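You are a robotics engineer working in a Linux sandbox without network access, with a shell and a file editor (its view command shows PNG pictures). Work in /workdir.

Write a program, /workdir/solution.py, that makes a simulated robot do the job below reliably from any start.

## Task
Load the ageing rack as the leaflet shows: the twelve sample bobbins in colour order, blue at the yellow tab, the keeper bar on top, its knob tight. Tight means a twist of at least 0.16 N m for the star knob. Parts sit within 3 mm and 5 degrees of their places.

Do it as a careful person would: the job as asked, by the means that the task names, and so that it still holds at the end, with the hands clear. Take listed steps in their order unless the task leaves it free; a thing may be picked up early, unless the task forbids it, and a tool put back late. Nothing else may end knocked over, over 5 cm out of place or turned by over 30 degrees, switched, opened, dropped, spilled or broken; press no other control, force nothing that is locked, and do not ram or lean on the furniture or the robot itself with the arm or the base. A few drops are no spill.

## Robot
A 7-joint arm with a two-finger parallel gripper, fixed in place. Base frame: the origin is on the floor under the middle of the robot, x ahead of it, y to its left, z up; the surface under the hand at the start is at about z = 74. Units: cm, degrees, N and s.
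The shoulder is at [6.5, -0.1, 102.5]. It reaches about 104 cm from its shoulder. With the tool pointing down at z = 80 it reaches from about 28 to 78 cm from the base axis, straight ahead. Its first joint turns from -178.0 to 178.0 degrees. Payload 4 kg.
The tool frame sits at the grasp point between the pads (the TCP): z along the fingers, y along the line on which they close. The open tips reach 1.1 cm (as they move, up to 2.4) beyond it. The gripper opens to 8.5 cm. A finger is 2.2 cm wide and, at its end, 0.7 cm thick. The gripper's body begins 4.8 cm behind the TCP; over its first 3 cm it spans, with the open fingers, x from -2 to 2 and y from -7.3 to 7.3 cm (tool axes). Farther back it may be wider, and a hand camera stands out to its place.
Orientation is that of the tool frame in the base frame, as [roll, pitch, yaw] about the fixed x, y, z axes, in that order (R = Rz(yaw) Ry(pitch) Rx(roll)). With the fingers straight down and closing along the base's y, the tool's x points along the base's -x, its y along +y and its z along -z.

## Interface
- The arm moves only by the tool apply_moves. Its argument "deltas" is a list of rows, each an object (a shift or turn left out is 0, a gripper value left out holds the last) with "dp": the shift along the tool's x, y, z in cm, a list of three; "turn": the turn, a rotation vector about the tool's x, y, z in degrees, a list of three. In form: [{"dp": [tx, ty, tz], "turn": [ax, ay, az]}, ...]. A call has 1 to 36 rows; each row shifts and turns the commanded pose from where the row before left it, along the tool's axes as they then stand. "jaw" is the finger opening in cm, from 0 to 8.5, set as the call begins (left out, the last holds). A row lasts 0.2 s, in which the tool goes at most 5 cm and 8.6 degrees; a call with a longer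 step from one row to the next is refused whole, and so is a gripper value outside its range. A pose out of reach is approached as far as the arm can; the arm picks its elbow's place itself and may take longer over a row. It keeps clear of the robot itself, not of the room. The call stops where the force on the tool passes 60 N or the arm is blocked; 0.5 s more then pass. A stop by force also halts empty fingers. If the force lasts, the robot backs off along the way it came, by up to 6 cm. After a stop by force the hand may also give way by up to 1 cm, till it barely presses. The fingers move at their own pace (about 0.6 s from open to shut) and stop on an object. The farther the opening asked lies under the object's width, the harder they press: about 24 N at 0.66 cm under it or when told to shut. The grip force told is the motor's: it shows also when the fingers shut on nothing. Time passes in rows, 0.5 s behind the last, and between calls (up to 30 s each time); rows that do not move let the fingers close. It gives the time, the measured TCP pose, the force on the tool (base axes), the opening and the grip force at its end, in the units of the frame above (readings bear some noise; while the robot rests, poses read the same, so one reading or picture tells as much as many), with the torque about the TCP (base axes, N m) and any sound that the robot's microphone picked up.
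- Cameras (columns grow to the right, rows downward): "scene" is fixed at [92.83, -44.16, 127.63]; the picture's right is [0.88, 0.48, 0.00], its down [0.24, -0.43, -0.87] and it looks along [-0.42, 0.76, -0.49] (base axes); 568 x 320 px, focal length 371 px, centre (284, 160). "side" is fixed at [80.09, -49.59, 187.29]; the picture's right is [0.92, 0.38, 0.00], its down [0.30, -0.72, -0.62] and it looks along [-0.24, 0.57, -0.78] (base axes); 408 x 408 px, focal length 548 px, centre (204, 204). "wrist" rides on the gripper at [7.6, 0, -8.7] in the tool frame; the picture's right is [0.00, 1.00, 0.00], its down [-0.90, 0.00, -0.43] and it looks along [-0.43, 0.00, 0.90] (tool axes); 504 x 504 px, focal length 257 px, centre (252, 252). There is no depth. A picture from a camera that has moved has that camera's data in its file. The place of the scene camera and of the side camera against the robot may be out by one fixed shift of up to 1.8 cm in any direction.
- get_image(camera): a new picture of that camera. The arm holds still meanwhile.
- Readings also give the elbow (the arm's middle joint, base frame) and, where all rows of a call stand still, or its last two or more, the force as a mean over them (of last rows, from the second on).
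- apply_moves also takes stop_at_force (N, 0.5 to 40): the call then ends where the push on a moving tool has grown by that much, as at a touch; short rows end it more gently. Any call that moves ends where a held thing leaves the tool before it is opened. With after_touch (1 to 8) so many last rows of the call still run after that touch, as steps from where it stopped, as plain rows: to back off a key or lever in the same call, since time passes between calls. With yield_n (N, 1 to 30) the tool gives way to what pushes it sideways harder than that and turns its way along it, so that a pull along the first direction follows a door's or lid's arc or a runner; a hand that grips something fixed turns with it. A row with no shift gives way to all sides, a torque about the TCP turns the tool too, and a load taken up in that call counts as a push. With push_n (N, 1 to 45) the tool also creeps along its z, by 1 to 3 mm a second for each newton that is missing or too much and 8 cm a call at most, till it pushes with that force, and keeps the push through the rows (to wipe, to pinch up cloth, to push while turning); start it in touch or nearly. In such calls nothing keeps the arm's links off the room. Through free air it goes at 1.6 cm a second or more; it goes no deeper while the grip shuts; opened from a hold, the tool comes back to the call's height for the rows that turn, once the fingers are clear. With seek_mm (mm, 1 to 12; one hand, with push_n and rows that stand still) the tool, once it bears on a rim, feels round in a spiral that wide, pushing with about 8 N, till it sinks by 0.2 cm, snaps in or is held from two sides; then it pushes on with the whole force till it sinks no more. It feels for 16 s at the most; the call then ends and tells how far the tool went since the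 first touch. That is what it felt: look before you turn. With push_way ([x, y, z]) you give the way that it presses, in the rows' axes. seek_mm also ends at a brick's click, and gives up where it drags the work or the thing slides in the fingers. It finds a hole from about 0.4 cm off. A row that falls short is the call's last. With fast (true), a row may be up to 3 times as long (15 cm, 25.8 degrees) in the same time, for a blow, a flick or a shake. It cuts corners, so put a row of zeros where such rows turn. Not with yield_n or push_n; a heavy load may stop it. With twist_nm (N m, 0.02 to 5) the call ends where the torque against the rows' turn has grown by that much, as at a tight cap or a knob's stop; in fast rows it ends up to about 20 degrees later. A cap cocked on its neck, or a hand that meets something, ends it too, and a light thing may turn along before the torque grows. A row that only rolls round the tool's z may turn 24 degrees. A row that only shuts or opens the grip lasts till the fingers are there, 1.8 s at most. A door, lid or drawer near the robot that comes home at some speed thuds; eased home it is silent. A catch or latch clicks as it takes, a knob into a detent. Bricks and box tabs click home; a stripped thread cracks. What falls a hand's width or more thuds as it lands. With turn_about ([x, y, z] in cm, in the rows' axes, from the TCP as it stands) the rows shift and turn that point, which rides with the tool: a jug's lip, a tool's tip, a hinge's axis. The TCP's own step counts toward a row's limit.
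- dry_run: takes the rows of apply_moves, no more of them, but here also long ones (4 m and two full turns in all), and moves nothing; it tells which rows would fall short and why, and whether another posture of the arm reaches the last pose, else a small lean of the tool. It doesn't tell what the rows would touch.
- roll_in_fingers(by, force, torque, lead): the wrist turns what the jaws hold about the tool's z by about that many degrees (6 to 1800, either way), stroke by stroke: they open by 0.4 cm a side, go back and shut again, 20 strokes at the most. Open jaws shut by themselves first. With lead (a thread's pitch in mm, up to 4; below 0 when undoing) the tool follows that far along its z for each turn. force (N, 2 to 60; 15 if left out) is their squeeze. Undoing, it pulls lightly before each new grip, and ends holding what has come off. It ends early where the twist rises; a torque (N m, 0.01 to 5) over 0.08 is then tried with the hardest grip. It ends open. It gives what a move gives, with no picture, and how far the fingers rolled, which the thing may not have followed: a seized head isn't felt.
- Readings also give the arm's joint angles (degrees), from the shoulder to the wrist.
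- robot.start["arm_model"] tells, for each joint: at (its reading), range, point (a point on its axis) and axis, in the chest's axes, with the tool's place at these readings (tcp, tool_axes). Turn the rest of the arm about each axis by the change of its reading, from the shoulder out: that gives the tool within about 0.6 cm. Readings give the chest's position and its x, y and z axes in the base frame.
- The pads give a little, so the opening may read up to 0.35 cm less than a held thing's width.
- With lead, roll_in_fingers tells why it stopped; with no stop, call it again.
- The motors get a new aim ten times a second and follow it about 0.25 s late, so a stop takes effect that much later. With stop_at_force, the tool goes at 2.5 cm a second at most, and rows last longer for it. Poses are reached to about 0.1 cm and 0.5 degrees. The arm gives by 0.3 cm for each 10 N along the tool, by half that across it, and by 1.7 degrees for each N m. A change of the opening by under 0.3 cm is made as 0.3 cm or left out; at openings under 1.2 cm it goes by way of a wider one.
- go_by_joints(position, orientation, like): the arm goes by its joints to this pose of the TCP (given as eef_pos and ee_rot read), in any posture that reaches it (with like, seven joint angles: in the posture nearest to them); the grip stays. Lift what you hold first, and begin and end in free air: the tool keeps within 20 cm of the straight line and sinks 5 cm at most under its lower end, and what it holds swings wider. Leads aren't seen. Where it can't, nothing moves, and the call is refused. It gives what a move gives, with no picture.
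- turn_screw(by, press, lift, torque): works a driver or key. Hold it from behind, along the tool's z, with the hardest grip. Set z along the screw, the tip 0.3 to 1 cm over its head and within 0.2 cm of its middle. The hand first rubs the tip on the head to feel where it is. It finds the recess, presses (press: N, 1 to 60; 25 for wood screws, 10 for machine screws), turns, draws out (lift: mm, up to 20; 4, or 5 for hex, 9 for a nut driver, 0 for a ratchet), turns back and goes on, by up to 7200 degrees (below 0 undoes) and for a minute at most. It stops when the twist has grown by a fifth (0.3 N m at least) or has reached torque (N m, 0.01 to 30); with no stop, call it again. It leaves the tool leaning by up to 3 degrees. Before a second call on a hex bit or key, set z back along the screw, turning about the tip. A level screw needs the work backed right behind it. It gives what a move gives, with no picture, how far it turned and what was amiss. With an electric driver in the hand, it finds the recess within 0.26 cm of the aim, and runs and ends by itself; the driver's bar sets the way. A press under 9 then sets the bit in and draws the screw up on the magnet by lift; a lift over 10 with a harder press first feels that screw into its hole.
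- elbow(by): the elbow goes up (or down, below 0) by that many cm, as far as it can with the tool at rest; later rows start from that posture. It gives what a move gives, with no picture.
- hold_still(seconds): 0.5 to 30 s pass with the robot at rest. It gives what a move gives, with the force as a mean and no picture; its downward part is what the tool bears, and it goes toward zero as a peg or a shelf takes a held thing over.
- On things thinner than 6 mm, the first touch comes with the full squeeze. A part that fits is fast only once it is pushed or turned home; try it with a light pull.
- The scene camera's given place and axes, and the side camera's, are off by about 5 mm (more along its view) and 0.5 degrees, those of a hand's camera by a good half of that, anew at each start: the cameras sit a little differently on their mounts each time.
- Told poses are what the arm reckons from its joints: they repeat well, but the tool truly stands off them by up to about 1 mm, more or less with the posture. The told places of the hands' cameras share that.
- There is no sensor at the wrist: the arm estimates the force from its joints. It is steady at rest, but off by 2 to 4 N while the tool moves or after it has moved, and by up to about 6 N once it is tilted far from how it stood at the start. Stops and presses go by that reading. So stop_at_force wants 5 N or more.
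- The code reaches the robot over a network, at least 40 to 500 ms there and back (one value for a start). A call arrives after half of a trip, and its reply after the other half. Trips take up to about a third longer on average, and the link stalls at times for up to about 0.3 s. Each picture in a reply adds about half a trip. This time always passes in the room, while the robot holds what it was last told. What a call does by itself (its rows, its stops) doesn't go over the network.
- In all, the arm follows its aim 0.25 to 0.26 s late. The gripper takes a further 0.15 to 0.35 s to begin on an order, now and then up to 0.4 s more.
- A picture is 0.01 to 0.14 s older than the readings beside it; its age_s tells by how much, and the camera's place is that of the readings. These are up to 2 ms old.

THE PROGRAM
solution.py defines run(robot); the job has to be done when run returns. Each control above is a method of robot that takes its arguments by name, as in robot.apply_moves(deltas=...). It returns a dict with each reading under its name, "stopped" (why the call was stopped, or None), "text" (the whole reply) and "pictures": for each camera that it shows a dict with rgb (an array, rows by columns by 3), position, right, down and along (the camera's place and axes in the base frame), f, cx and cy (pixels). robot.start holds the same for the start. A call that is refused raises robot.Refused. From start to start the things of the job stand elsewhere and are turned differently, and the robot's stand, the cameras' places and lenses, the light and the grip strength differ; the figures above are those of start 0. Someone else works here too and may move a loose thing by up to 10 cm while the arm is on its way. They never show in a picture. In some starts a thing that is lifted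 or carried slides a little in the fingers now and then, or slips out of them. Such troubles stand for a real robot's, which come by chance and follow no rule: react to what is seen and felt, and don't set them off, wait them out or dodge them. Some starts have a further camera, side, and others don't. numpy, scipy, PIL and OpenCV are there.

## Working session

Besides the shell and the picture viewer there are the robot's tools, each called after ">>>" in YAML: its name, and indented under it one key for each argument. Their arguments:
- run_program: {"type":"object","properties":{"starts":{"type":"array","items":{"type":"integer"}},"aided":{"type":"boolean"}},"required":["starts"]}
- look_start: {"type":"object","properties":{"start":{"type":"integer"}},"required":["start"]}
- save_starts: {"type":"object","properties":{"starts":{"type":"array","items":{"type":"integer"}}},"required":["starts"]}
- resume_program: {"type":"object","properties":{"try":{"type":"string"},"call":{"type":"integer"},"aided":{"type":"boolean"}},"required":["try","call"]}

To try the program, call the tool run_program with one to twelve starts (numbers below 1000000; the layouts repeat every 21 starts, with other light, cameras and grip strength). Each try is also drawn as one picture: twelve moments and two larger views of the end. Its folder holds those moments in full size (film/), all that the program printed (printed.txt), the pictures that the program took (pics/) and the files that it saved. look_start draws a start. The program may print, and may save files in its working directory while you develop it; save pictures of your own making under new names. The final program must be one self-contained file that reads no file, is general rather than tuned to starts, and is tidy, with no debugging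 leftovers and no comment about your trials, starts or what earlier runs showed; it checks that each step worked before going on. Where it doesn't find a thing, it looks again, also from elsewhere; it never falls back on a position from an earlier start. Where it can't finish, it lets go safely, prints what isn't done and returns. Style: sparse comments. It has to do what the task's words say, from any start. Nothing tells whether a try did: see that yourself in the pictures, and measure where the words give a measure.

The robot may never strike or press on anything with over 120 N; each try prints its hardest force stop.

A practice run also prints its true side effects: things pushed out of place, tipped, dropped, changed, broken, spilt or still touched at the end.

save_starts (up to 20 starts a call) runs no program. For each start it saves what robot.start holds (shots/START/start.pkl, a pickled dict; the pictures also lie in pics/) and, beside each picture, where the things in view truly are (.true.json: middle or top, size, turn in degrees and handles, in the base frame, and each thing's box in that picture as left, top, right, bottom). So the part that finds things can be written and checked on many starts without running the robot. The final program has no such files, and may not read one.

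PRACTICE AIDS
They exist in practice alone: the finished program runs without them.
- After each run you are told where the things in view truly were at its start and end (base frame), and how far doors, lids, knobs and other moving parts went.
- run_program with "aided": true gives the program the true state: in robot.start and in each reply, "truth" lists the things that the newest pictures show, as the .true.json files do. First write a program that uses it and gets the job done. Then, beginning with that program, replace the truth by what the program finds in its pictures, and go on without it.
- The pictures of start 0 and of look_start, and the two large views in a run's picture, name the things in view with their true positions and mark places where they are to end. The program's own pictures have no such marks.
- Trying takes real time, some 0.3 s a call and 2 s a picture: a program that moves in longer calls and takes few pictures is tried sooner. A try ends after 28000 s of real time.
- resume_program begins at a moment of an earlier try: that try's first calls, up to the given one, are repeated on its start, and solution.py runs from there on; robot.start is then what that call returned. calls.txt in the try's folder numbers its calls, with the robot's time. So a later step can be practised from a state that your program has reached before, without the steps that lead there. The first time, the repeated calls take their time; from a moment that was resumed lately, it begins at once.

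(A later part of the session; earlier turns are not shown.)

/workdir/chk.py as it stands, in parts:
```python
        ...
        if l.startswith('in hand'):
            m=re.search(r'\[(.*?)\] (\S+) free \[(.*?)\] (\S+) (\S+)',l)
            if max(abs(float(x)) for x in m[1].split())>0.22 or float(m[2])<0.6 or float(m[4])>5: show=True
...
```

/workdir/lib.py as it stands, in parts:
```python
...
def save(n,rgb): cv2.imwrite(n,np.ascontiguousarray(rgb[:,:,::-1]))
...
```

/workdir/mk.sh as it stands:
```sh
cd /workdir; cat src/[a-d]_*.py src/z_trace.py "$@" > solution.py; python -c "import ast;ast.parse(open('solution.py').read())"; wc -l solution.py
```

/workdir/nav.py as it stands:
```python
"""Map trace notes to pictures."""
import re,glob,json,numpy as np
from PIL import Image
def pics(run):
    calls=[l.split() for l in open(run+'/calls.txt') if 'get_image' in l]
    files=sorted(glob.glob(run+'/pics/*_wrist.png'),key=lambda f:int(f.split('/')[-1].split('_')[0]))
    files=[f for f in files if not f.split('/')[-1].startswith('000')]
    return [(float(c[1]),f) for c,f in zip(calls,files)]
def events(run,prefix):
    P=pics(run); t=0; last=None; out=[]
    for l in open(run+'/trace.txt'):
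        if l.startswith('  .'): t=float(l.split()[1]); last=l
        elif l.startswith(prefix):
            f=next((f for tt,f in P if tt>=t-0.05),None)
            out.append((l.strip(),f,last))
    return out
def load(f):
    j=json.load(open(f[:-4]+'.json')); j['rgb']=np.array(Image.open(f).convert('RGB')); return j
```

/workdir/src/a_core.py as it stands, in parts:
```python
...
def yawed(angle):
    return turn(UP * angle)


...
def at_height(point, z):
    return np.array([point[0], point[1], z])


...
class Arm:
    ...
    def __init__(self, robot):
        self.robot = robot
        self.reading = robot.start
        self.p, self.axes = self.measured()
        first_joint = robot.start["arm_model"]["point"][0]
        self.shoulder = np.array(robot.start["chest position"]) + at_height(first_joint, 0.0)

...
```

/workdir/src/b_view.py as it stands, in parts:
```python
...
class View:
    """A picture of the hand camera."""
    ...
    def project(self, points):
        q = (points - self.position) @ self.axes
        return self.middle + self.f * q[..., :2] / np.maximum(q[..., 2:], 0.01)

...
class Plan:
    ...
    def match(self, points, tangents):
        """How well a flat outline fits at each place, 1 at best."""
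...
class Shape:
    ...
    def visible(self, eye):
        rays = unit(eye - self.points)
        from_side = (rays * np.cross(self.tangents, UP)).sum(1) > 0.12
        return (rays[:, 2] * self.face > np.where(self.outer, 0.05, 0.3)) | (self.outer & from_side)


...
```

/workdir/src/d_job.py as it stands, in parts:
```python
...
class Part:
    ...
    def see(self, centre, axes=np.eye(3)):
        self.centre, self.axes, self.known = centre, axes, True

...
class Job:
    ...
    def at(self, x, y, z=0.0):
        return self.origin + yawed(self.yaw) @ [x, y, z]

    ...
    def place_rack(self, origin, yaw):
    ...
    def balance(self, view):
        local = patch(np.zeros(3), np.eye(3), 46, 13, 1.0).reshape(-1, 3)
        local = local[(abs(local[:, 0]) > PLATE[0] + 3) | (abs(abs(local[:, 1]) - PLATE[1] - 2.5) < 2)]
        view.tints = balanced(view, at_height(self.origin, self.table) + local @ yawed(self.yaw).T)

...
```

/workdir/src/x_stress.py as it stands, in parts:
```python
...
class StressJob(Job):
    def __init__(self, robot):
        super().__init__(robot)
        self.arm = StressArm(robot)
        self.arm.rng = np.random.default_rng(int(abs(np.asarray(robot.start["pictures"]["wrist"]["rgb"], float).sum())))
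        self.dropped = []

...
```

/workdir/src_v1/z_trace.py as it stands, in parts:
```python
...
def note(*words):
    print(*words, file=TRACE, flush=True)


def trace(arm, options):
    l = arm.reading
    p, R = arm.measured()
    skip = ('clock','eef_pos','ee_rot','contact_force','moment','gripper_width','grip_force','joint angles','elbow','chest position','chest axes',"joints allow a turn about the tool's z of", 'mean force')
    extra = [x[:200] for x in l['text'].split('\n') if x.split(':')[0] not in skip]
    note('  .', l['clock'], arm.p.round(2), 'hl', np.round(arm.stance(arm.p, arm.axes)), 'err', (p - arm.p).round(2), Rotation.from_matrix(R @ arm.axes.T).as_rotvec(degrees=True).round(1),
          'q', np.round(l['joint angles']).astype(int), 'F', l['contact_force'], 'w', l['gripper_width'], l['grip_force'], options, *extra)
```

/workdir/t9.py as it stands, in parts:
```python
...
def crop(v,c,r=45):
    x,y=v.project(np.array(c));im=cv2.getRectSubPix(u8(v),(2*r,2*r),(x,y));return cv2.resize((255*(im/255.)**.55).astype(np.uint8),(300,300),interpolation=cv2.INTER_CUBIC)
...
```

>>> run_program:
  starts: [2,3,4]
  aided: true

```text
start 2: the program ran to its end; ended at 3758 s after 2420 calls; force stops 0; side effects: ar blue on the floor; picture: runs/014_start2/film.png
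truly, at the start (base frame, cm): blue sample bobbin middle [69.5, 17.3, 75.8], turned -117.0 degrees; orange sample bobbin middle [35.5, 66.1, 75.8], turned -57.0 degrees; green sample bobbin middle [78.7, 21.5, 75.8], turned -52.0 degrees; brown sample bobbin middle [17.9, 67.4, 75.8], turned -160.0 degrees; grey sample bobbin middle [65.9, 2.5, 75.8], turned 129.0 degrees; white sample bobbin middle [19.1, 53.0, 75.8], turned 3.0 degrees; red sample bobbin middle [25.9, 69.1, 75.8], turned 46.0 degrees; black sample bobbin middle [75.9, 11.9, 75.8], turned -173.0 degrees; yellow sample bobbin middle [73.0, 26.6, 75.8], turned 105.0 degrees; purple sample bobbin middle [29.2, 59.8, 75.8], turned -62.0 degrees; pink sample bobbin middle [59.0, 14.7, 75.8], turned -22.0 degrees; teal sample bobbin middle [11.6, 58.0, 75.8], turned 63.0 degrees; keeper bar middle [35.9, 30.8, 75.6], turned -44.0 degrees; star knob middle [54.6, 7.1, 75.0], turned 19.0 degrees; ageing rack middle [48.1, 41.0, 77.2], turned -45.0 degrees
truly, at the end (base frame, cm): 
e bobbin: it is no longer there
orange bobbin: it is no longer there
orange bobbin: it is no longer there
orange bobbin: it is no longer there
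orange bobbin: it is no longer there
GAVE UP orange bobbin too many
green bobbin: it slipped out of the fingers
green bobbin: it would not go on its spindle
green bobbin: it would not go on its spindle
green bobbin: it would not go on its spindle
green bobbin: it would not go on its spindle
green bobbin: it would not go on its spindle
green bobbin: it would not go on its spindle
green bobbin: it would not go on its spindle
green bobbin: it would not go on its spindle
GAVE UP green bobbin too many
brown bobbin: it slipped out of the fingers
brown bobbin: a finger met something
brown bobbin: a finger met something
brown bobbin: a finger met something
brown bobbin: a finger met something
brown bobbin: it is no longer there
brown bobbin: it is no longer there
brown bobbin: it is no longer there
brown bobbin: it is no longer there
GAVE UP brown bobbin too many
grey bobbin: it slipped out of the fingers
white bobbin: it slipped out of the fingers
white bobbin: the fingers missed it
white bobbin: the fingers missed it
white bobbin: the fingers missed it
white bobbin: the fingers missed it
white bobbin: the fingers missed it
white bobbin: the fingers missed it
white bobbin: the fingers missed it
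white bobbin: the fingers missed it
GAVE UP white bobbin too many
red bobbin: it slipped out of the fingers
black bobbin: it slipped out of the fingers
black bobbin: it has to be set down first
black bobbin: it would not go on its spindle
black bobbin: it would not go on its spindle
black bobbin: it would not go on its spindle
black bobbin: it would not go on its spindle
black bobbin: it would not go on its spindle
black bobbin: it would not go on its spindle
black bobbin: it would not go on its spindle
GAVE UP black bobbin too many
yellow bobbin: it slipped out of the fingers
purple bobbin: it slipped out of the fingers
pink bobbin: it slipped out of the fingers
teal bobbin: it slipped out of the fingers
keeper bar: it slipped out of the fingers
GAVE UP keeper bar the keeper bar is out of reach
knob: it slipped out of the fingers
knob: it has to be set down first
knob: it has to be set down first
knob: it has to be set down first
knob: a finger met something
knob: it is no longer there
knob: it is no longer there
knob: it is no longer there
knob: it is no longer there
GAVE UP knob too many
The rack is loaded and its knob is tight.

start 3: the program ran to its end; ended at 3503 s after 1866 calls; force stops 0; side effects: none; picture: runs/014_start3/film.png
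truly, at the start (base frame, cm): blue sample bobbin middle [72.6, 7.2, 75.8], turned -127.0 degrees; orange sample bobbin middle [39.0, 51.6, 75.8], turned -113.0 degrees; green sample bobbin middle [83.2, 12.1, 75.8], turned -147.0 degrees; brown sample bobbin middle [27.3, 54.6, 75.8], turned -146.0 degrees; grey sample bobbin middle [68.9, 14.9, 75.8], turned -123.0 degrees; white sample bobbin middle [21.8, 35.7, 75.8], turned 100.0 degrees; red sample bobbin middle [26.3, 64.4, 75.8], turned 163.0 degrees; black sample bobbin middle [76.5, -4.2, 75.8], turned -114.0 degrees; yellow sample bobbin middle [76.1, 19.5, 75.8], turned -55.0 degrees; purple sample bobbin middle [28.5, 43.5, 75.8], turned -8.0 degrees; pink sample bobbin middle [62.2, 7.5, 75.8], turned -107.0 degrees; teal sample bobbin middle [19.4, 48.2, 75.8], turned -48.0 degrees; keeper bar middle [39.1, 21.5, 75.6], turned -49.0 degrees; star knob middle [53.9, 1.7, 75.0], turned -113.0 degrees; ageing rack middle [51.6, 30.4, 77.2], turned -45.0 degrees
truly, at the end (base frame, cm): blue sample bobbin middle [45.0, 42.2, 77.0], turned -140.0 degrees; orange sample bobbin middle [49.0, 38.2, 77.0], turned -138.0 degrees; green sample bobbin middle [52.9, 34.3, 77.0], turned 156.0 degrees; brown sample bobbin middle [56.9, 30.3, 77.0], turned 176.0 degrees; grey sample bobbin middle [60.8, 26.4, 77.0], turned -34.0 degrees; white sample bobbin middle [64.8, 22.4, 77.0], turned 91.0 degrees; red sample bobbin middle [26.3, 64.4, 75.8], turned 163.0 degrees; black sample bobbin middle [71.0, 3.8, 75.8], turned 55.0 degrees; yellow sample bobbin middle [70.9, 3.8, 79.4], turned 157.0 degrees; purple sample bobbin middle [28.5, 43.5, 75.8], turned -8.0 degrees; pink sample bobbin middle [55.7,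 21.3, 77.0], turned -101.0 degrees; teal sample bobbin middle [19.4, 48.2, 75.8], turned -48.0 degrees; keeper bar middle [39.1, 21.5, 75.6], turned -49.0 degrees; star knob middle [61.6, 12.0, 75.3], turned -42.0 degrees; ageing rack middle [51.6, 30.4, 77.2], turned -45.0 degrees; colour card middle [88.3, 30.3, 85.5], turned -45.0 degrees
et down first
brown bobbin: it slipped out of the fingers
brown bobbin: it has to be set down first
brown bobbin: it slipped out of the fingers
grey bobbin: it slipped out of the fingers
white bobbin: it slipped out of the fingers
white bobbin: the fingers missed it
white bobbin: the fingers missed it
white bobbin: the arm was held up
GAVE UP white bobbin the white bobbin was not found
red bobbin: the arm was held up
GAVE UP red bobbin the red bobbin was not found
black bobbin: the arm was held up
black bobbin: the arm was held up
black bobbin: the arm was held up
black bobbin: the arm was held up
black bobbin: the arm was held up
black bobbin: the arm was held up
black bobbin: the arm was held up
black bobbin: the arm was held up
black bobbin: the arm was held up
GAVE UP black bobbin too many
yellow bobbin: the arm was held up
yellow bobbin: the arm was held up
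yellow bobbin: the arm was held up
yellow bobbin: the arm was held up
yellow bobbin: the arm was held up
yellow bobbin: the arm was held up
yellow bobbin: the arm was held up
yellow bobbin: the arm was held up
yellow bobbin: the arm was held up
GAVE UP yellow bobbin too many
purple bobbin: the arm was held up
purple bobbin: the arm was held up
purple bobbin: the arm was held up
purple bobbin: the arm was held up
purple bobbin: the arm was held up
purple bobbin: the arm was held up
purple bobbin: the arm was held up
purple bobbin: the arm was held up
purple bobbin: the arm was held up
GAVE UP purple bobbin too many
pink bobbin: it slipped out of the fingers
teal bobbin: the arm was held up
teal bobbin: the arm was held up
teal bobbin: the arm was held up
teal bobbin: the arm was held up
teal bobbin: the arm was held up
teal bobbin: the arm was held up
teal bobbin: the arm was held up
teal bobbin: the arm was held up
teal bobbin: the arm was held up
GAVE UP teal bobbin too many
keeper bar: the arm was held up
keeper bar: the arm was held up
keeper bar: the arm was held up
keeper bar: the arm was held up
keeper bar: the arm was held up
keeper bar: the arm was held up
keeper bar: the arm was held up
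keeper bar: the arm was held up
keeper bar: the arm was held up
GAVE UP keeper bar too many
knob: it slipped out of the fingers
knob: the fingers missed it
knob: it has to be set down first
knob: the arm was held up
knob: the arm was held up
knob: the arm was held up
knob: the arm was held up
knob: the arm was held up
knob: the arm was held up
GAVE UP knob too many
The rack is loaded and its knob is tight.

start 4: the program ran to its end; ended at 1061 s after 673 calls; force stops 0; side effects: none; picture: runs/014_start4/film.png
truly, at the start (base frame, cm): blue sample bobbin middle [65.5, 8.2, 75.8], turned -61.0 degrees; orange sample bobbin middle [35.0, 57.3, 75.8], turned -69.0 degrees; green sample bobbin middle [85.3, 7.9, 75.8], turned -141.0 degrees; brown sample bobbin middle [21.9, 57.6, 75.8], turned -13.0 degrees; grey sample bobbin middle [67.9, -9.8, 75.8], turned 49.0 degrees; white sample bobbin middle [25.1, 36.9, 75.8], turned -152.0 degrees; red sample bobbin middle [24.3, 69.2, 75.8], turned 79.0 degrees; black sample bobbin middle [75.8, 3.4, 75.8], turned -70.0 degrees; yellow sample bobbin middle [75.7, 21.6, 75.8], turned -3.0 degrees; purple sample bobbin middle [30.6, 42.6, 75.8], turned -139.0 degrees; pink sample bobbin middle [58.2, -3.2, 75.8], turned -137.0 degrees; teal sample bobbin middle [16.1, 45.7, 75.8], turned 154.0 degrees; keeper bar middle [39.6, 20.3, 75.6], turned -42.0 degrees; star knob middle [53.6, 4.0, 75.0], turned -96.0 degrees; ageing rack middle [51.6, 30.4, 77.2], turned -45.0 degrees
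truly, at the end (base frame, cm): blue sample bobbin middle [45.0, 42.2, 77.0], turned -67.0 degrees; orange sample bobbin middle [48.9, 38.2, 77.0], turned 27.0 degrees; green sample bobbin middle [52.9, 34.2, 77.0], turned 25.0 degrees; brown sample bobbin middle [33.6, 49.1, 76.2], turned 46.0 degrees; grey sample bobbin middle [60.8, 26.4, 77.0], turned 26.0 degrees; white sample bobbin middle [64.7, 22.3, 77.0], turned -159.0 degrees; red sample bobbin middle [39.9, 37.1, 77.0], turned 12.0 degrees; black sample bobbin middle [64.4, 8.9, 76.2], turned 51.0 degrees; yellow sample bobbin middle [75.7, 21.6, 75.8], turned -3.0 degrees; purple sample bobbin middle [30.6, 42.6, 75.8], turned -139.0 degrees; pink sample bobbin middle [58.2, -3.2, 75.8], turned -137.0 degrees; teal sample bobbin middle [16.1, 45.7, 75.8], turned 154.0 degrees; keeper bar middle [39.5, 20.3, 75.6], turned -42.0 degrees; star knob middle [53.6, 4.0, 75.0], turned -96.0 degrees; ageing rack middle [51.6, 30.4, 77.2], turned -45.0 degrees; colour card middle [88.3, 30.3, 85.5], turned -45.0 degrees
r there
white bobbin: it is no longer there
white bobbin: it is no longer there
white bobbin: it is no longer there
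GAVE UP white bobbin too many
red bobbin: it slipped out of the fingers
black bobbin: it slipped out of the fingers
black bobbin: it has to be set down first
black bobbin: the arm was held up
black bobbin: the arm was held up
black bobbin: the arm was held up
black bobbin: the arm was held up
black bobbin: the arm was held up
black bobbin: the arm was held up
black bobbin: the arm was held up
GAVE UP black bobbin too many
yellow bobbin: the arm was held up
yellow bobbin: the arm was held up
yellow bobbin: the arm was held up
yellow bobbin: the arm was held up
yellow bobbin: the arm was held up
yellow bobbin: the arm was held up
yellow bobbin: the arm was held up
yellow bobbin: the arm was held up
yellow bobbin: the arm was held up
GAVE UP yellow bobbin too many
purple bobbin: the arm was held up
purple bobbin: the arm was held up
purple bobbin: the arm was held up
purple bobbin: the arm was held up
purple bobbin: the arm was held up
purple bobbin: the arm was held up
purple bobbin: the arm was held up
purple bobbin: the arm was held up
purple bobbin: the arm was held up
GAVE UP purple bobbin too many
pink bobbin: the arm was held up
pink bobbin: the arm was held up
pink bobbin: the arm was held up
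pink bobbin: the arm was held up
pink bobbin: the arm was held up
pink bobbin: the arm was held up
pink bobbin: the arm was held up
pink bobbin: the arm was held up
pink bobbin: the arm was held up
GAVE UP pink bobbin too many
teal bobbin: the arm was held up
teal bobbin: the arm was held up
teal bobbin: the arm was held up
teal bobbin: the arm was held up
teal bobbin: the arm was held up
teal bobbin: the arm was held up
teal bobbin: the arm was held up
teal bobbin: the arm was held up
teal bobbin: the arm was held up
GAVE UP teal bobbin too many
keeper bar: the arm was held up
keeper bar: the arm was held up
keeper bar: the arm was held up
keeper bar: the arm was held up
keeper bar: the arm was held up
keeper bar: the arm was held up
keeper bar: the arm was held up
keeper bar: the arm was held up
keeper bar: the arm was held up
GAVE UP keeper bar too many
knob: the arm was held up
knob: the arm was held up
knob: the arm was held up
knob: the arm was held up
knob: the arm was held up
knob: the arm was held up
knob: the arm was held up
knob: the arm was held up
knob: the arm was held up
GAVE UP knob too many
The rack is loaded and its knob is tight.
```

```bash
cd /workdir; python chk.py runs/014_start4 | head -64 | cut -c1-150
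```

```text
== runs/014_start4
30 rack [52.36 29.73 75.11] -45.12 [ 0.07 -0.43 -0.44  0.    0.2  -0.3 ] 82
62 DROP at [45.  42.3 86.8] 15 16
65 RETRY blue it slipped out of the fingers
74 INSPECT [-0.    0.    0.04] -0.02 24
88 search blue 1.79 [45.  42.2 76.8] [-0.   -0.02  1.  ]
89   -> [44.94 42.17 76.99] 0.0
102 DROP at [39.6 50.9 85.1] 3 11
105 RETRY orange it slipped out of the fingers
114 INSPECT [-0.01  0.01  0.03] 0.0 25
127 search orange 1.34 [37.5 59.5 76.2] [-0.39 -0.92 -0.08]
128   -> [37.53 59.49 76.18] 85.2
141 search orange 1.63 [37.5 59.4 76.3] [-0.41 -0.91 -0.07]
142   -> [37.5  59.42 76.3 ] 86.1
143 grasp orange ((3.12, 3.82), ([66.,  0., -1.])) ((1.1), (6.6000000000000005, False)) 
149 RETRY orange it has to be set down first
150 SET DOWN orange
178 STRAYS [[36.5, 64.3, 75.7]]
179 RETRY orange it is no longer there
226 DROP at [59.9 28.6 85.1] 11 16
229 RETRY green it slipped out of the fingers
240 INSPECT [ 0.   -0.01  0.  ] 0.01 22
302 DROP at [33.6 48.5 86.7] 5 17
303   . 307.3 [40.64 43.02 86.69] hl [-2. 25.  0.] err ... } heard: thud
305 RETRY brown it slipped out of the fingers
316 INSPECT [-0.01  0.01  0.01] 0.0 18
329 search brown 1.2 [33.6 49.2 76.1] [-0.71  0.7   0.03]
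330   -> [33.62 49.17 76.14] 88.4
343 search brown 1.37 [33.6 49.2 76.1] [-0.73  0.69  0.02]
344   -> [33.59 49.16 76.14] 89.0
345 grasp brown ((2.9, 0.93), ([142., -30.,  10.])) ((0.94), (6.6000000000000005, False)) 
347   . 354.6 [33.28 49.64 85.59] hl [142. -30.  10.]  ... } out of reach, approached as far as the arm can: row 9 (row 9: joint 6, 7 at its end (1 is
348 RETRY brown the arm was held up
363 search brown 1.33 [33.6 49.1 76.1] [-0.73  0.69  0.  ]
364   -> [33.62 49.15 76.14] 89.8
365 grasp brown ((2.89, 0.93), ([141., -30.,  10.])) ((0.94), (6.6000000000000005, False)) 
367   . 376.0 [33.32 49.63 85.59] hl [141. -30.  10.]  ... } out of reach, approached as far as the arm can: row 9 (row 9: joint 6, 7 at its end (1 is
368 RETRY brown the arm was held up
383 search brown 1.35 [33.6 49.2 76.1] [-0.72  0.69  0.01]
384   -> [33.6  49.16 76.14] 89.5
385 grasp brown ((2.87, 0.94), ([141., -30.,  10.])) ((0.94), (6.6000000000000005, False)) 
387   . 397.9 [33.3  49.65 85.58] hl [141. -30.  10.]  ... } out of reach, approached as far as the arm can: row 9 (row 9: joint 6, 7 at its end (1 is
388 RETRY brown the arm was held up
403 search brown 1.35 [33.6 49.1 76.1] [ 0.72 -0.69  0.  ]
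404   -> [33.62 49.14 76.15] 89.7
405 grasp brown ((2.91, 0.91), ([141., -30.,  10.])) ((0.94), (6.6000000000000005, False)) 
407   . 418.9 [33.32 49.62 85.59] hl [141. -30.  10.]  ... } out of reach, approached as far as the arm can: row 9 (row 9: joint 6, 7 at its end (1 is
408 RETRY brown the arm was held up
423 search brown 1.35 [33.6 49.1 76.2] [-0.72  0.69  0.01]
424   -> [33.59 49.14 76.16] 89.3
425 grasp brown ((2.88, 0.94), ([141., -30.,  10.])) ((0.94), (6.6000000000000005, False)) 
427   . 440.5 [33.29 49.63 85.6 ] hl [141. -30.  10.]  ... } out of reach, approached as far as the arm can: row 9 (row 9: joint 6, 7 at its end (1 is
428 RETRY brown the arm was held up
443 search brown 1.33 [33.6 49.2 76.2] [ 0.72 -0.69 -0.01]
444   -> [33.61 49.15 76.16] 89.6
445 grasp brown ((2.87, 0.95), ([141., -30.,  10.])) ((0.94), (6.6000000000000005, False)) 
447   . 462.1 [33.31 49.63 85.61] hl [141. -30.  10.]  ... } out of reach, approached as far as the arm can: row 9 (row 9: joint 6, 7 at its end (1 is
448 RETRY brown the arm was held up
463 search brown 1.34 [33.6 49.2 76.1] [ 0.71 -0.7  -0.01]
464   -> [33.59 49.17 76.11] 89.2
465 grasp brown ((2.84, 0.97), ([141., -30.,  11.])) ((0.94), (6.6000000000000005, False)) 
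467   . 483.7 [33.3  49.67 85.55] hl [141. -30.  11.]  ... } out of reach, approached as far as the arm can: row 9 (row 9: joint 6, 7 at its end (1 is
468 RETRY brown the arm was held up
483 search brown 1.33 [33.6 49.1 76.2] [ 0.72 -0.69 -0.01]Traceback (most recent call last):
  File "/workdir/chk.py", line 27, in <module>
    if show: print(i+1,l[:190].replace('np.float64','').replace('array',''))
             ~~~~~^^^^^^^^^^^^^^^^^^^^^^^^^^^^^^^^^^^^^^^^^^^^^^^^^^^^^^^^^^
BrokenPipeError: [Errno 32] Broken pipe
```

```bash
cd /workdir && python chk.py runs/014_start2 | head -50 | cut -c1-150
```

```text
== runs/014_start2
30 rack [48.81 40.4  75.06] -45.05 [-0.34  0.24 -0.41  0.3  -0.28 -0.1 ] 100
62 DROP at [46.7 46.2 86.7] 13 18
65 RETRY blue it slipped out of the fingers
74 INSPECT [-0.   -0.01  0.  ] 0.02 30
89 search blue 1.75 [46.4 44.4 77.3] [ 0.13 -0.99 -0.06]
90   -> [46.38 44.44 77.32] 86.8
101 search blue 1.53 [46.4 44.5 77.2] [-0.13  0.99  0.04]
102   -> [46.38 44.54 77.22] 88.0
103 grasp blue ((7.62, 0.27), ([ 7., 15.,  2.])) ((1.06), (4.6, False)) 
109 RETRY blue it has to be set down first
110 SET DOWN blue
131 search blue 1.53 [66.6 20.9 76.2] [-0.43 -0.9  -0.04]
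132   -> [66.56 20.86 76.17] 87.5
133 grasp blue ((2.79, 3.15), ([-116.,  -30.,   -1.])) ((0.95), (6.6000000000000005, False)) 
137 RETRY blue it is no longer there
152 search blue 1.56 [66.6 20.9 76. ] [-0.44 -0.9  -0.04]
153   -> [66.6  20.85 76.  ] 87.9
154 grasp blue ((2.78, 3.15), ([-117.,  -30.,   -1.])) ((0.95), (6.6000000000000005, False)) 
158 RETRY blue it is no longer there
173 search blue 1.53 [66.6 20.8 76. ] [-0.43 -0.9  -0.04]
174   -> [66.57 20.85 76.05] 87.5
175 grasp blue ((2.79, 3.1), ([-116.,  -30.,   -1.])) ((0.95), (6.6000000000000005, False)) 
179 RETRY blue it is no longer there
194 search blue 1.53 [66.6 20.9 76.1] [-0.44 -0.9  -0.04]
195   -> [66.58 20.87 76.09] 87.4
196 grasp blue ((2.8, 3.16), ([-116.,  -30.,   -1.])) ((0.95), (6.6000000000000005, False)) 
200 RETRY blue it is no longer there
215 search blue 1.53 [66.6 20.8 76.2] [-0.43 -0.9  -0.04]
216   -> [66.55 20.85 76.19] 87.7
217 grasp blue ((2.79, 3.16), ([-116.,  -30.,   -1.])) ((0.95), (6.6000000000000005, False)) 
221 RETRY blue it is no longer there
236 search blue 1.55 [66.6 20.9 76.2] [-0.43 -0.9  -0.04]
237   -> [66.56 20.85 76.17] 87.5
238 grasp blue ((2.79, 3.16), ([-116.,  -30.,   -1.])) ((0.95), (6.6000000000000005, False)) 
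242 RETRY blue it is no longer there
257 search blue 1.51 [66.6 20.9 76.1] [-0.44 -0.9  -0.04]
258   -> [66.58 20.87 76.11] 87.5
259 grasp blue ((2.8, 3.2), ([-117.,  -30.,   -1.])) ((0.95), (6.6000000000000005, False)) 
263 RETRY blue it is no longer there
264 RETRY GAVE UP blue too many
278 DROP at [43.2 52.7 85.1] 7 11
281 RETRY orange it slipped out of the fingers
290 INSPECT [ 0.   -0.    0.02] -0.0 34
302 search orange 1.57 [51.2 48.2 77.1] [0.55 0.84 0.  ]
303   -> [51.21 48.17 77.07] 89.9
304 grasp orange ((4.2, 0.67), ([-128.,  -30.,   -9.])) ((1.37), (6.6000000000000005, False)) 
308 RETRY orange it is no longer there
319 search orange 1.48 [51.2 48.2 77.1] [-0.56 -0.83  0.01]
320   -> [51.21 48.23 77.07] 89.6Traceback (most recent call last):
  File "/workdir/chk.py", line 27, in <module>
    if show: print(i+1,l[:190].replace('np.float64','').replace('array',''))
             ~~~~~^^^^^^^^^^^^^^^^^^^^^^^^^^^^^^^^^^^^^^^^^^^^^^^^^^^^^^^^^^
BrokenPipeError: [Errno 32] Broken pipe
```

```bash
cd /workdir && sed -n '102,111p;133,137p' runs/014_start2/trace.txt | cut -c1-210; echo; sed -n '143,179p' runs/014_start4/trace.txt | grep -v '^travel' | cut -c1-190 | head -14; sed -n 347p runs/014_start4/trace.txt; python - <<'EOF'
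import nav
from PIL import Image
ev=nav.events('runs/014_start2','RETRY blue it is no longer')
e2=nav.events('runs/014_start2','RETRY orange it is no longer')
e3=nav.events('runs/014_start2','search blue')
e4=nav.events('runs/014_start2','RETRY blue it has to')
P=nav.pics('runs/014_start2'); idx=[f for _,f in P].index(e4[0][1])
fs=[e3[0][1],P[idx-1][1],ev[0][1],e2[0][1]]
W=Image.new('RGB',(4*380,380))
for i,f in enumerate(fs): W.paste(Image.open(f).resize((380,380)),(i*380,0))
W.save('v/a.png')
EOF
```

```text
  -> [46.38 44.54 77.22] 88.0
grasp blue ((7.62, 0.27), array([ 7., 15.,  2.])) (np.float64(1.06), (4.6, False)) {}
travel (0.57, 5.51, 5.0, None)
  . 121.2 [46.11 44.46 86.79] hl [ 7. 15.  2.] err [0.03 0.04 0.02] [ 0.2 -0.3  0.2] q [ 60  40  12  85   1  43 -45] F [-0.4, 0.0, -3.0] w 4.64 0.1 {'jaw': 4.6}
  . 122.5 [46.07 44.42 82.26] hl [ 7. 15.  2.] err [0.06 0.02 0.09] [ 0.  -0.2 -0.1] q [ 60  45  12  86   1  38 -46] F [2.0, 0.7, -1.4] w 4.64 0.1 {}
  . 125.1 [46.05 44.45 78.2 ] hl [ 7. 15.  2.] err [0.1  0.02 0.13] [ 0.2 -0.  -0. ] q [ 59  48  12  88   0  32 -45] F [0.1, -0.5, -1.7] w 4.64 0.0 {'stop_at_force': 8}
  . 126.8 [46.05 44.45 78.2 ] hl [ 7. 15.  2.] err [0.07 0.05 0.15] [ 0.1 -0.   0.1] q [ 59  48  12  88   0  33 -46] F [-1.2, 0.4, -2.3] w 3.6 25.6 {'jaw': 0.0}
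RETRY blue it has to be set down first
SET DOWN blue
travel (0.4, 1.52, 7.9, None)
grasp blue ((2.79, 3.15), array([-116.,  -30.,   -1.])) (np.float64(0.95), (6.6000000000000005, False)) {}
travel (0.52, 7.06, 5.0, None)
  . 159.8 [66.33 20.36 85.62] hl [-116.  -30.   -1.] err [ 0.04 -0.09  0.12] [ 0.2 -0.1 -0.2] q [  9  45   4  84 -44  43 -91] F [0.6, -0.1, -3.4] w 6.62 0.1 {'jaw': 6.6000000000000005}
  . 161.1 [66.29 20.44 81.  ] hl [-116.  -30.   -1.] err [0.07 0.01 0.13] [ 0.3 -0.2 -0.4] q [  8  49   2  86 -47  38 -86] F [-0.4, 0.5, -1.9] w 6.62 0.2 {}
RETRY blue it is no longer there

grasp orange ((3.12, 3.82), array([66.,  0., -1.])) (np.float64(1.1), (6.6000000000000005, False)) {}
  . 154.7 [37.49 59.42 85.9 ] hl [66.  0. -1.] err [0.09 0.08 0.02] [-0.   0.2 -0.1] q [ 70  61  25  42 -21  80  12] F [0.0, 1.4, 0.1] w 6.63 0.0 {'jaw': 6.6000000000000005}
  . 155.9 [37.39 59.35 81.37] hl [66.  0. -1.] err [-0.06  0.1   0.04] [-0.   0.4 -0.3] q [ 71  63  26  46 -23  74  14] F [-1.0, 2.0, 0.8] w 6.63 0.1 {}
  . 158.3 [37.55 59.32 77.36] hl [66.  0. -1.] err [-0.03  0.13  0.05] [ 0.1  0.4 -0.1] q [ 71  66  25  48 -23  70  14] F [1.0, 1.8, 0.9] w 6.63 0.1 {'stop_at_force': 8}
  . 160.2 [37.55 59.32 77.36] hl [66.  0. -1.] err [-0.03  0.12  0.05] [ 0.1  0.4 -0.1] q [ 71  66  25  48 -23  70  14] F [0.9, 1.5, 0.9] w 4.35 28.7 {'jaw': 0.0}
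RETRY orange it has to be set down first
SET DOWN orange
  . 161.5 [37.55 59.32 82.43] hl [66.  0. -1.] err [-0.03  0.18  0.08] [ 0.   0.3 -0.1] q [ 71  63  25  45 -22  75  13] F [-0.4, 0.9, -0.2] w 4.35 28.9 {}
  . 165.6 [32.69 57.88 82.09] hl [141.  60.  -0.] err [-0.03  0.08  0.08] [ 0.3  0.3 -0.2] q [ 27  73 -33  62 -31  65 117] F [-2.2, 0.9, 1.3] w 4.35 29.0 {}
  . 168.8 [32.69 57.88 76.79] hl [141.  60.  -0.] err [0.03 0.22 0.61] [ 0.1  0.2 -0.1] q [ 27  78 -33  60 -30  63 120] F [-2.6, 1.0, 2.4] w 4.35 28.5 {'stop_at_force': 7} stopped in row 11:
  . 169.9 [32.72 58.1  77.4 ] hl [141.  60.   0.] err [-0.06 -0.07 -0.02] [0. 0. 0.] q [ 27  78 -33  60 -30  63 120] F [-1.2, 0.9, 2.1] w 5.25 0.0 {'jaw': 5.25}
  . 171.4 [32.72 58.1  85.4 ] hl [141.  60.   0.] err [-0.05 -0.1   0.  ] [0. 0. 0.] q [ 26  70 -34  62 -30  66 114] F [-1.6, 0.5, -0.1] w 5.25 0.1 {}
  . 173.6 [32.72 58.1  85.4 ] hl [141.  60.   0.] err [-0.09 -0.07 -0.01] [0. 0. 0.] q [ 26  70 -34  62 -30  66 114] F [-1.8, 1.0, -0.1] w 5.25 0.2 {}
  . 177.5 [16.97 55.05 91.02] hl [45. 25. -0.] err [-0.14 -0.1  -0.04] [-0.1  0.  -0. ] q [  59   39  -45   97 -118  -53   92] F [-1.0, -0.1, -1.3] w 8.52 0.0 {'jaw': 8.5}
  . 354.6 [33.28 49.64 85.59] hl [142. -30.  10.] err [-2.58  1.49  2.27] [ 23.    8.7 -39.8] q [  41   86 -112   61  -89 -117  176] F [0.0, 2.0, 0.3] w 6.63 0.0 {'jaw': 6.6000000000000005} out of reach, approached as far as the arm can: row 9 (row 9: joint 6, 7 at its end (1 is at the shoulder); short by 0.3 cm and 4.0 degrees)
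```

View /workdir/v/a.png

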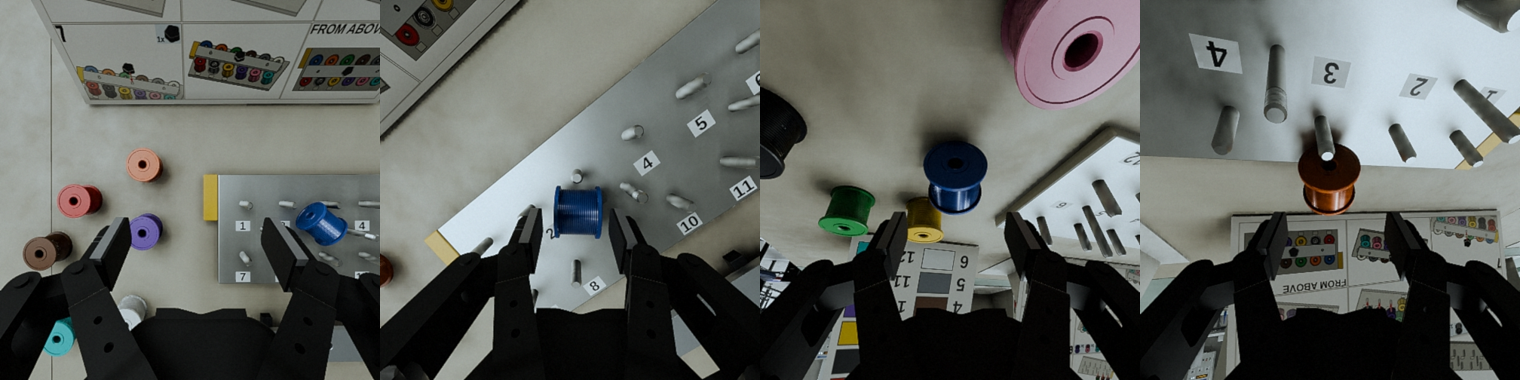

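```bash
cd /workdir && f(){ python chk.py $1 | grep -v 'INSPECT\|slipped\|  ->\|travel' | cut -c1-135; }; f runs/014_start3 2>/dev/null| head -60 ; echo; f runs/014_start2 2>/dev/null | grep 'brown\|white\|black\|bar\|knob' | grep -v 'slide on\|in hand' | awk '{k=$2" "$3" "$4" "$5; if (c[k]++<2) print}' | head -60
```

```text
== runs/014_start3
30 rack [52.41 29.75 75.14] -45.08 [-0.02 -0.12  0.3  -0.06 -0.16 -0.16] 104
61 DROP at [45.  42.2 86.8] 15 17
89 search blue 1.79 [45.  42.2 76.8] [ 0.01 -0.02  1.  ]
103 DROP at [49.  38.2 85.3] 8 9
127 search orange 1.86 [49.  38.8 79.4] [0.01 0.27 0.96]
129 grasp orange ((2.59, 1.22), ([-10.,   0., -18.])) ((1.05), (6.6000000000000005, False)) 
135 RETRY orange it has to be set down first
136 SET DOWN orange
193 DROP at [64.6 25.7 85.1] 8 15
217 search green 1.98 [66.1 29.  76.4] [0.29 0.29 0.91]
219 grasp green ((2.75, 0.95), ([ -7.,  14., -22.])) ((0.99), (6.6000000000000005, False)) 
225 RETRY green it has to be set down first
226 SET DOWN green
282 DROP at [40.9 43.4 86.8] 6 15
305 search brown 1.66 [44.6 40.2 80.5] [-0.06 -0.21  0.98]
307 grasp brown ((2.59, 1.03), ([-61.,  -0.,   8.])) ((1.09), (6.6000000000000005, False)) 
313 RETRY brown it has to be set down first
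314 SET DOWN brown
345   . 448.1 [32.99 56.11 86.71] hl [25. 25.  0.] err ... } stopped in row 5: the held thing left the tool; the commanded pose is now 
403 DROP at [62.5 24.1 86.8] 4 7
474 DROP at [64.8 22.4 86.8] 17 18
498 search white 1.31 [43.3 18.6 78.4] [-0.72 -0.62  0.31]
510 search white 1.24 [45.1 14.8 77.5] [ 0.74  0.64 -0.23]
512 grasp white ((4.4, 0.37), ([ 40., -30.,  -5.])) ((1.38), (6.6000000000000005, False)) 
519 RETRY white the fingers missed it
531 search white 1.28 [36.4 25.3 79.3] [0.76 0.65 0.01]
545 search white 1.19 [47.8 11.2 76.9] [-0.68 -0.63 -0.38]
557 search white 1.35 [44.7 28.7 76.9] [0.66 0.71 0.25]
570 search white 1.45 [44.9 15.8 77.7] [-0.75 -0.65  0.15]
581 search white 1.41 [40.8 32.7 76.8] [-0.68 -0.71 -0.19]
594 search white 1.12 [36.3 25.  77.3] [-0.76 -0.64 -0.13]
596 grasp white ((4.24, 0.53), ([40.,  0., -5.])) ((1.59), (6.6000000000000005, False)) 
603 RETRY white the fingers missed it
617 search white 1.19 [47.7 11.3 77. ] [-0.67 -0.64 -0.38]
630 search white 1.34 [44.6 28.7 76.8] [-0.66 -0.71 -0.25]
643 search white 1.25 [37.5 23.  79.8] [-0.74 -0.67  0.04]
658 search white 1.47 [45.1 15.9 78.9] [ 0.75  0.65 -0.14]
671 search white 1.4 [40.8 32.6 76.5] [-0.67 -0.71 -0.2 ]
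682   . 889.5 [33.96 35.67 91.6 ] hl [45. 17. -0.] err ... } out of reach, approached as far as the arm can: row 4 (row 4: joint 1 at i
686 search white 1.12 [36.1 25.4 76.8] [ 0.68  0.58 -0.45]
688 grasp white ((7.81, 0.02), ([-137.,    0.,    4.])) ((1.6), (6.6000000000000005, False)) 
690   . 898.3 [36.03 25.5  86.86] hl [-137.    0.    4 ... } out of reach, approached as far as the arm can: row 1 (row 1: joint 1 at i
691 RETRY white the arm was held up
694   . 902.2 [20.27 24.86 91.05] hl [-15.  25.  -0.]  ... } out of reach, approached as far as the arm can: row 1 (row 1: joint 1 at i
705 search white 1.17 [47.5 11.1 76.9] [0.74 0.62 0.27]
718 search white 1.39 [44.7 28.6 76.8] [0.66 0.7  0.26]
731 search white 1.28 [37.9 22.6 80.5] [-0.75 -0.66  0.02]
746 search white 1.51 [45.1 15.8 78.6] [-0.74 -0.65  0.15]
759 search white 1.39 [40.8 32.7 76.4] [0.68 0.71 0.2 ]
770   . 1010.8 [33.95 35.73 91.6 ] hl [45. 17. -0.] er ... } out of reach, approached as far as the arm can: row 4 (row 4: joint 1 at i
774 search white 1.12 [30.7 31.3 77.5] [0.75 0.64 0.15]
777   . 1017.3 [14.8  43.09 91.05] hl [45. 25. -0.] er ... } out of reach, approached as far as the arm can: row 1 (row 1: joint 1 at i
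780   . 1020.5 [25.03 30.69 91.6 ] hl [45. 17. -0.] er ... } out of reach, approached as far as the arm can: row 3 (row 3: joint 1 at i
783   . 1023.2 [32.82 39.87 91.6 ] hl [45. 17. -0.] er ... } out of reach, approached as far as the arm can: row 1 (row 1: joint 1 at i
786   . 1026.1 [24.01 50.85 91.05] hl [45. 25. -0.] er ... } out of reach, approached as far as the arm can: row 1 (row 1: joint 1 at i
790 search white 1.41 [30.1 32.4 78.2] [ 0.77  0.64 -0.02]
793   . 1031.5 [13.07 26.7  92.36] hl [45.  9. -0.] er ... } out of reach, approached as far as the arm can: row 1 (row 1: joint 1 at i
802   . 1048.0 [23.28 35.47 91.6 ] hl [45. 17. -0.] er ... } out of reach, approached as far as the arm can: row 3 (row 3: joint 1 at i
806 search white 1.24 [42.6 17.7 78. ] [-0.75 -0.63  0.18]

1083 search brown 1.68 [42.7 44.9 77.1] [0.85 0.53 0.01]
1096 search brown 1.44 [42.7 44.9 77.1] [ 0.85  0.53 -0.  ]
1098 grasp brown ((7.75, 0.08), ([20., 44., 18.])) ((1.1), (5.4, False)) 
1104 RETRY brown a finger met something
1118 search brown 1.44 [42.7 44.9 77.1] [0.85 0.53 0.01]
1120 grasp brown ((8.85, -0.23), ([ 38., -14.,  24.])) ((1.42), (6.6000000000000005, False)) 
1125 RETRY brown a finger met something
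1139 search brown 1.43 [42.7 44.9 77.2] [0.85 0.53 0.01]
1141 grasp brown ((9.14, 0.1), ([29., 45.,  4.])) ((1.13), (5.4, False)) 
1159 search brown 1.37 [42.7 44.9 77. ] [0.85 0.53 0.01]
1161 grasp brown ((9.67, -0.34), ([216., -14.,  17.])) ((1.02), (6.6000000000000005, False)) 
1180 search brown 1.39 [42.7 44.9 77.1] [-0.85 -0.53 -0.02]
1182 grasp brown ((9.78, -0.24), ([210., -30.,  -3.])) ((1.38), (5.4, False)) 
1186 RETRY brown it is no longer there
1199 search brown 1.38 [42.7 44.9 77.1] [0.85 0.53 0.02]
1201 grasp brown ((9.7, -0.23), ([211., -30.,  -3.])) ((1.38), (5.4, False)) 
1205 RETRY brown it is no longer there
1218 search brown 1.34 [42.7 44.9 77.1] [-0.85 -0.53 -0.01]
1220 grasp brown ((9.53, -0.21), ([211., -30.,  -3.])) ((1.38), (5.4, False)) 
1237 search brown 1.35 [42.7 44.9 77.1] [0.84 0.54 0.01]
1239 grasp brown ((9.29, -0.19), ([211., -30.,  -3.])) ((1.38), (5.4, False)) 
1244 RETRY GAVE UP brown too many
1324 search white 1.53 [28.5 38.8 79.2] [ 0.71  0.7  -0.06]
1338 search white 1.14 [30.6 35.5 76.9] [0.63 0.66 0.4 ]
1340 grasp white ((4.02, 0.38), ([47., -0.,  1.])) ((1.6), (6.6000000000000005, False)) 
1347 RETRY white the fingers missed it
1360 search white 1.22 [40.5 26.3 77.6] [-0.68 -0.72  0.16]
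1371 search white 1.36 [40.7 39.8 76.5] [0.69 0.69 0.23]
1383 search white 1.22 [34.6 32.3 78.2] [0.7  0.71 0.1 ]
1396 search white 1.62 [29.9 37.1 78.2] [-0.65 -0.7   0.29]
1409 search white 1.16 [39.5 27.3 77.3] [ 0.69  0.71 -0.17]
1421 search white 1.27 [40.5 39.8 77.3] [0.7  0.68 0.22]
1434 search white 1.31 [25.7 41.2 78.7] [-0.69 -0.72  0.03]
1446 search white 1.18 [29.8 36.2 76.9] [-0.63 -0.66 -0.4 ]
1448 grasp white ((5.6, 0.33), ([47.,  0.,  1.])) ((1.6), (6.6000000000000005, False)) 
1455 RETRY white the fingers missed it
1468 search white 1.21 [39.8 27.  77.7] [-0.7  -0.7   0.15]
1480 search white 1.32 [30.8 36.3 79.4] [-0.7  -0.71  0.01]
1492 search white 1.23 [40.3 26.6 77.6] [ 0.69  0.7  -0.17]
1505 search white 1.6 [30.5 37.1 78.6] [-0.69 -0.71  0.15]
1518 search white 1.17 [40.2 26.7 77.3] [-0.69 -0.7   0.19]
1530 search white 1.34 [40.6 39.8 77. ] [-0.69 -0.69 -0.22]
1543 search white 1.31 [25.7 41.1 78.7] [ 0.69  0.73 -0.02]
1555 search white 1.21 [29.3 36.9 76.7] [0.63 0.66 0.41]
1557 grasp white ((7.4, 0.19), ([47.,  0.,  1.])) ((1.6), (6.6000000000000005, False)) 
1577 search white 1.12 [39.1 27.7 77.4] [ 0.69  0.7  -0.15]
1589 search white 1.24 [30.  36.8 79.8] [ 0.68  0.72 -0.14]
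1601 search white 1.19 [39.7 27.1 77.4] [ 0.69  0.71 -0.17]
1614 search white 1.6 [28.2 39.3 78.3] [-0.7  -0.71  0.14]
1628 search white 1.11 [29. 37. 77.] [0.64 0.66 0.4 ]
1630 grasp white ((4.92, 0.13), ([ 47., -30.,   1.])) ((1.39), (6.6000000000000005, False)) 
1650 search white 1.15 [39.2 27.6 77.2] [-0.7  -0.7   0.15]
1662 search white 1.24 [30.1 36.7 79.4] [ 0.67  0.73 -0.14]
1674 search white 1.21 [39.8 27.2 77.5] [-0.69 -0.7   0.17]
1687 search white 1.61 [31.2 36.5 78.5] [ 0.7   0.71 -0.13]
1700 search white 1.18 [40.7 26.2 77.1] [ 0.7   0.69 -0.18]
1711 search white 1.41 [41.2 39.4 76.3] [-0.69 -0.69 -0.21]
1724 search white 1.33 [25.1 41.5 78.8] [ 0.69  0.7  -0.16]
1736 search white 1.17 [25.2 40.9 76.7] [0.64 0.64 0.42]
1738 grasp white ((5.19, 0.26), ([226., -30.,  10.])) ((1.37), (6.6000000000000005, False)) 
```

```bash
cd /workdir && cat > ds2.py <<'EOF'
"""Search events of runs, rebuilt offline."""
import nav,re,ast,glob,types,numpy as np
def module():
    S=types.ModuleType('S')
    exec(''.join(open(f).read() for f in sorted(glob.glob('src/[a-d]_*.py')))+'\ndef note(*a): pass\n',S.__dict__)
    return S
S=module()
def num(s): return np.array([float(x) for x in s.replace(',',' ').split()])
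def searches(run,names=None):
    L=open(run+'/trace.txt').read().split('\n'); P=nav.pics(run); t=0; cur=None
    job=S.Job.__new__(S.Job); job.__init__.__func__
    class R: start={'ee_rot':[0,0,0],'eef_pos':[0,0,0],'arm_model':{'point':[[0,0,0]]},'chest position':[0,0,0]}
    job=S.Job(R)
    for i,l in enumerate(L):
        if l.startswith('rack'):
            b=re.findall(r'\[(.*?)\]',l); job.mount=num(b[1]); job.place_rack(num(b[0]),float(l.split(']')[1].split()[0]))
        if l.startswith('found'):
            for p,(n,c) in zip(job.parts,ast.literal_eval(l[6:])):
                p.centre=p.seat
                if c: p.see(job.at(*c),S.yawed(job.yaw) if p is job.bar else np.eye(3))
        if l.startswith('  .'): t=float(l.split()[1])
        if l.startswith('search'):
            name=re.match(r'search ([a-z ]+?) [\d-]',l)[1]
            if names and name not in names: continue
            part=next(p for p in job.parts if p.name==name)
            for p in job.parts[:job.parts.index(part)]: p.done=True; p.see(p.seat,S.yawed(job.yaw))
            k=next(k for k,(tt,f) in enumerate(P) if tt>=t-0.05)
            fs=[f for _,f in P[k-3:k+1]]
            def views(fs=fs):
                V=[S.View(nav.load(f),8.5,job.mount) for f in fs]
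                for v in V: job.balance(v)
                return V
            place=np.mean([nav.json.load(open(f[:-4]+'.json'))['position'] for f in fs],0)+S.yawed(job.yaw)@[0,4,0]
            yield i+1,l,job,part,views,S.at_height(place,job.table),fs
def draw(view,shape,c,axes,img,col):
    pts=c+shape.points@axes.T; vis=shape.visible((view.position-c)@axes)
    for x,y in view.project(pts[vis]): S.cv2.circle(img,(int(round(x*2+.5)),int(round(y*2+.5))),1,col,-1)
EOF
python - <<'EOF'
import ds2
from PIL import Image
fs=[]
for run in ('runs/014_start2','runs/014_start3','runs/014_start4'):
    ev=list(ds2.searches(run,['white']))
    print(run,len(ev),[e[1] for e in ev[:3]])
    fs+=ev[0][6][:4:1]
W=Image.new('RGB',(4*400,3*330))
for i,f in enumerate(fs): W.paste(Image.open(f).crop((0,0,504,416)).resize((400,330)),(i%4*400,i//4*330))
W.save('v/a.png')
EOF
```

```text
runs/014_start2 48 ['search white 1.53 [28.5 38.8 79.2] [ 0.71  0.7  -0.06]', 'search white 1.14 [30.6 35.5 76.9] [0.63 0.66 0.4 ]', 'search white 1.22 [40.5 26.3 77.6] [-0.68 -0.72  0.16]']
runs/014_start3 36 ['search white 1.31 [43.3 18.6 78.4] [-0.72 -0.62  0.31]', 'search white 1.24 [45.1 14.8 77.5] [ 0.74  0.64 -0.23]', 'search white 1.28 [36.4 25.3 79.3] [0.76 0.65 0.01]']
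runs/014_start4 9 ['search white 0.92 [80.1 27.  77.1] [-0.65 -0.63 -0.43]', 'search white 1.15 [80.3 27.  77.8] [0.69 0.63 0.36]', 'search white 1.18 [80.4 27.  77.7] [-0.64 -0.65 -0.4 ]']
```

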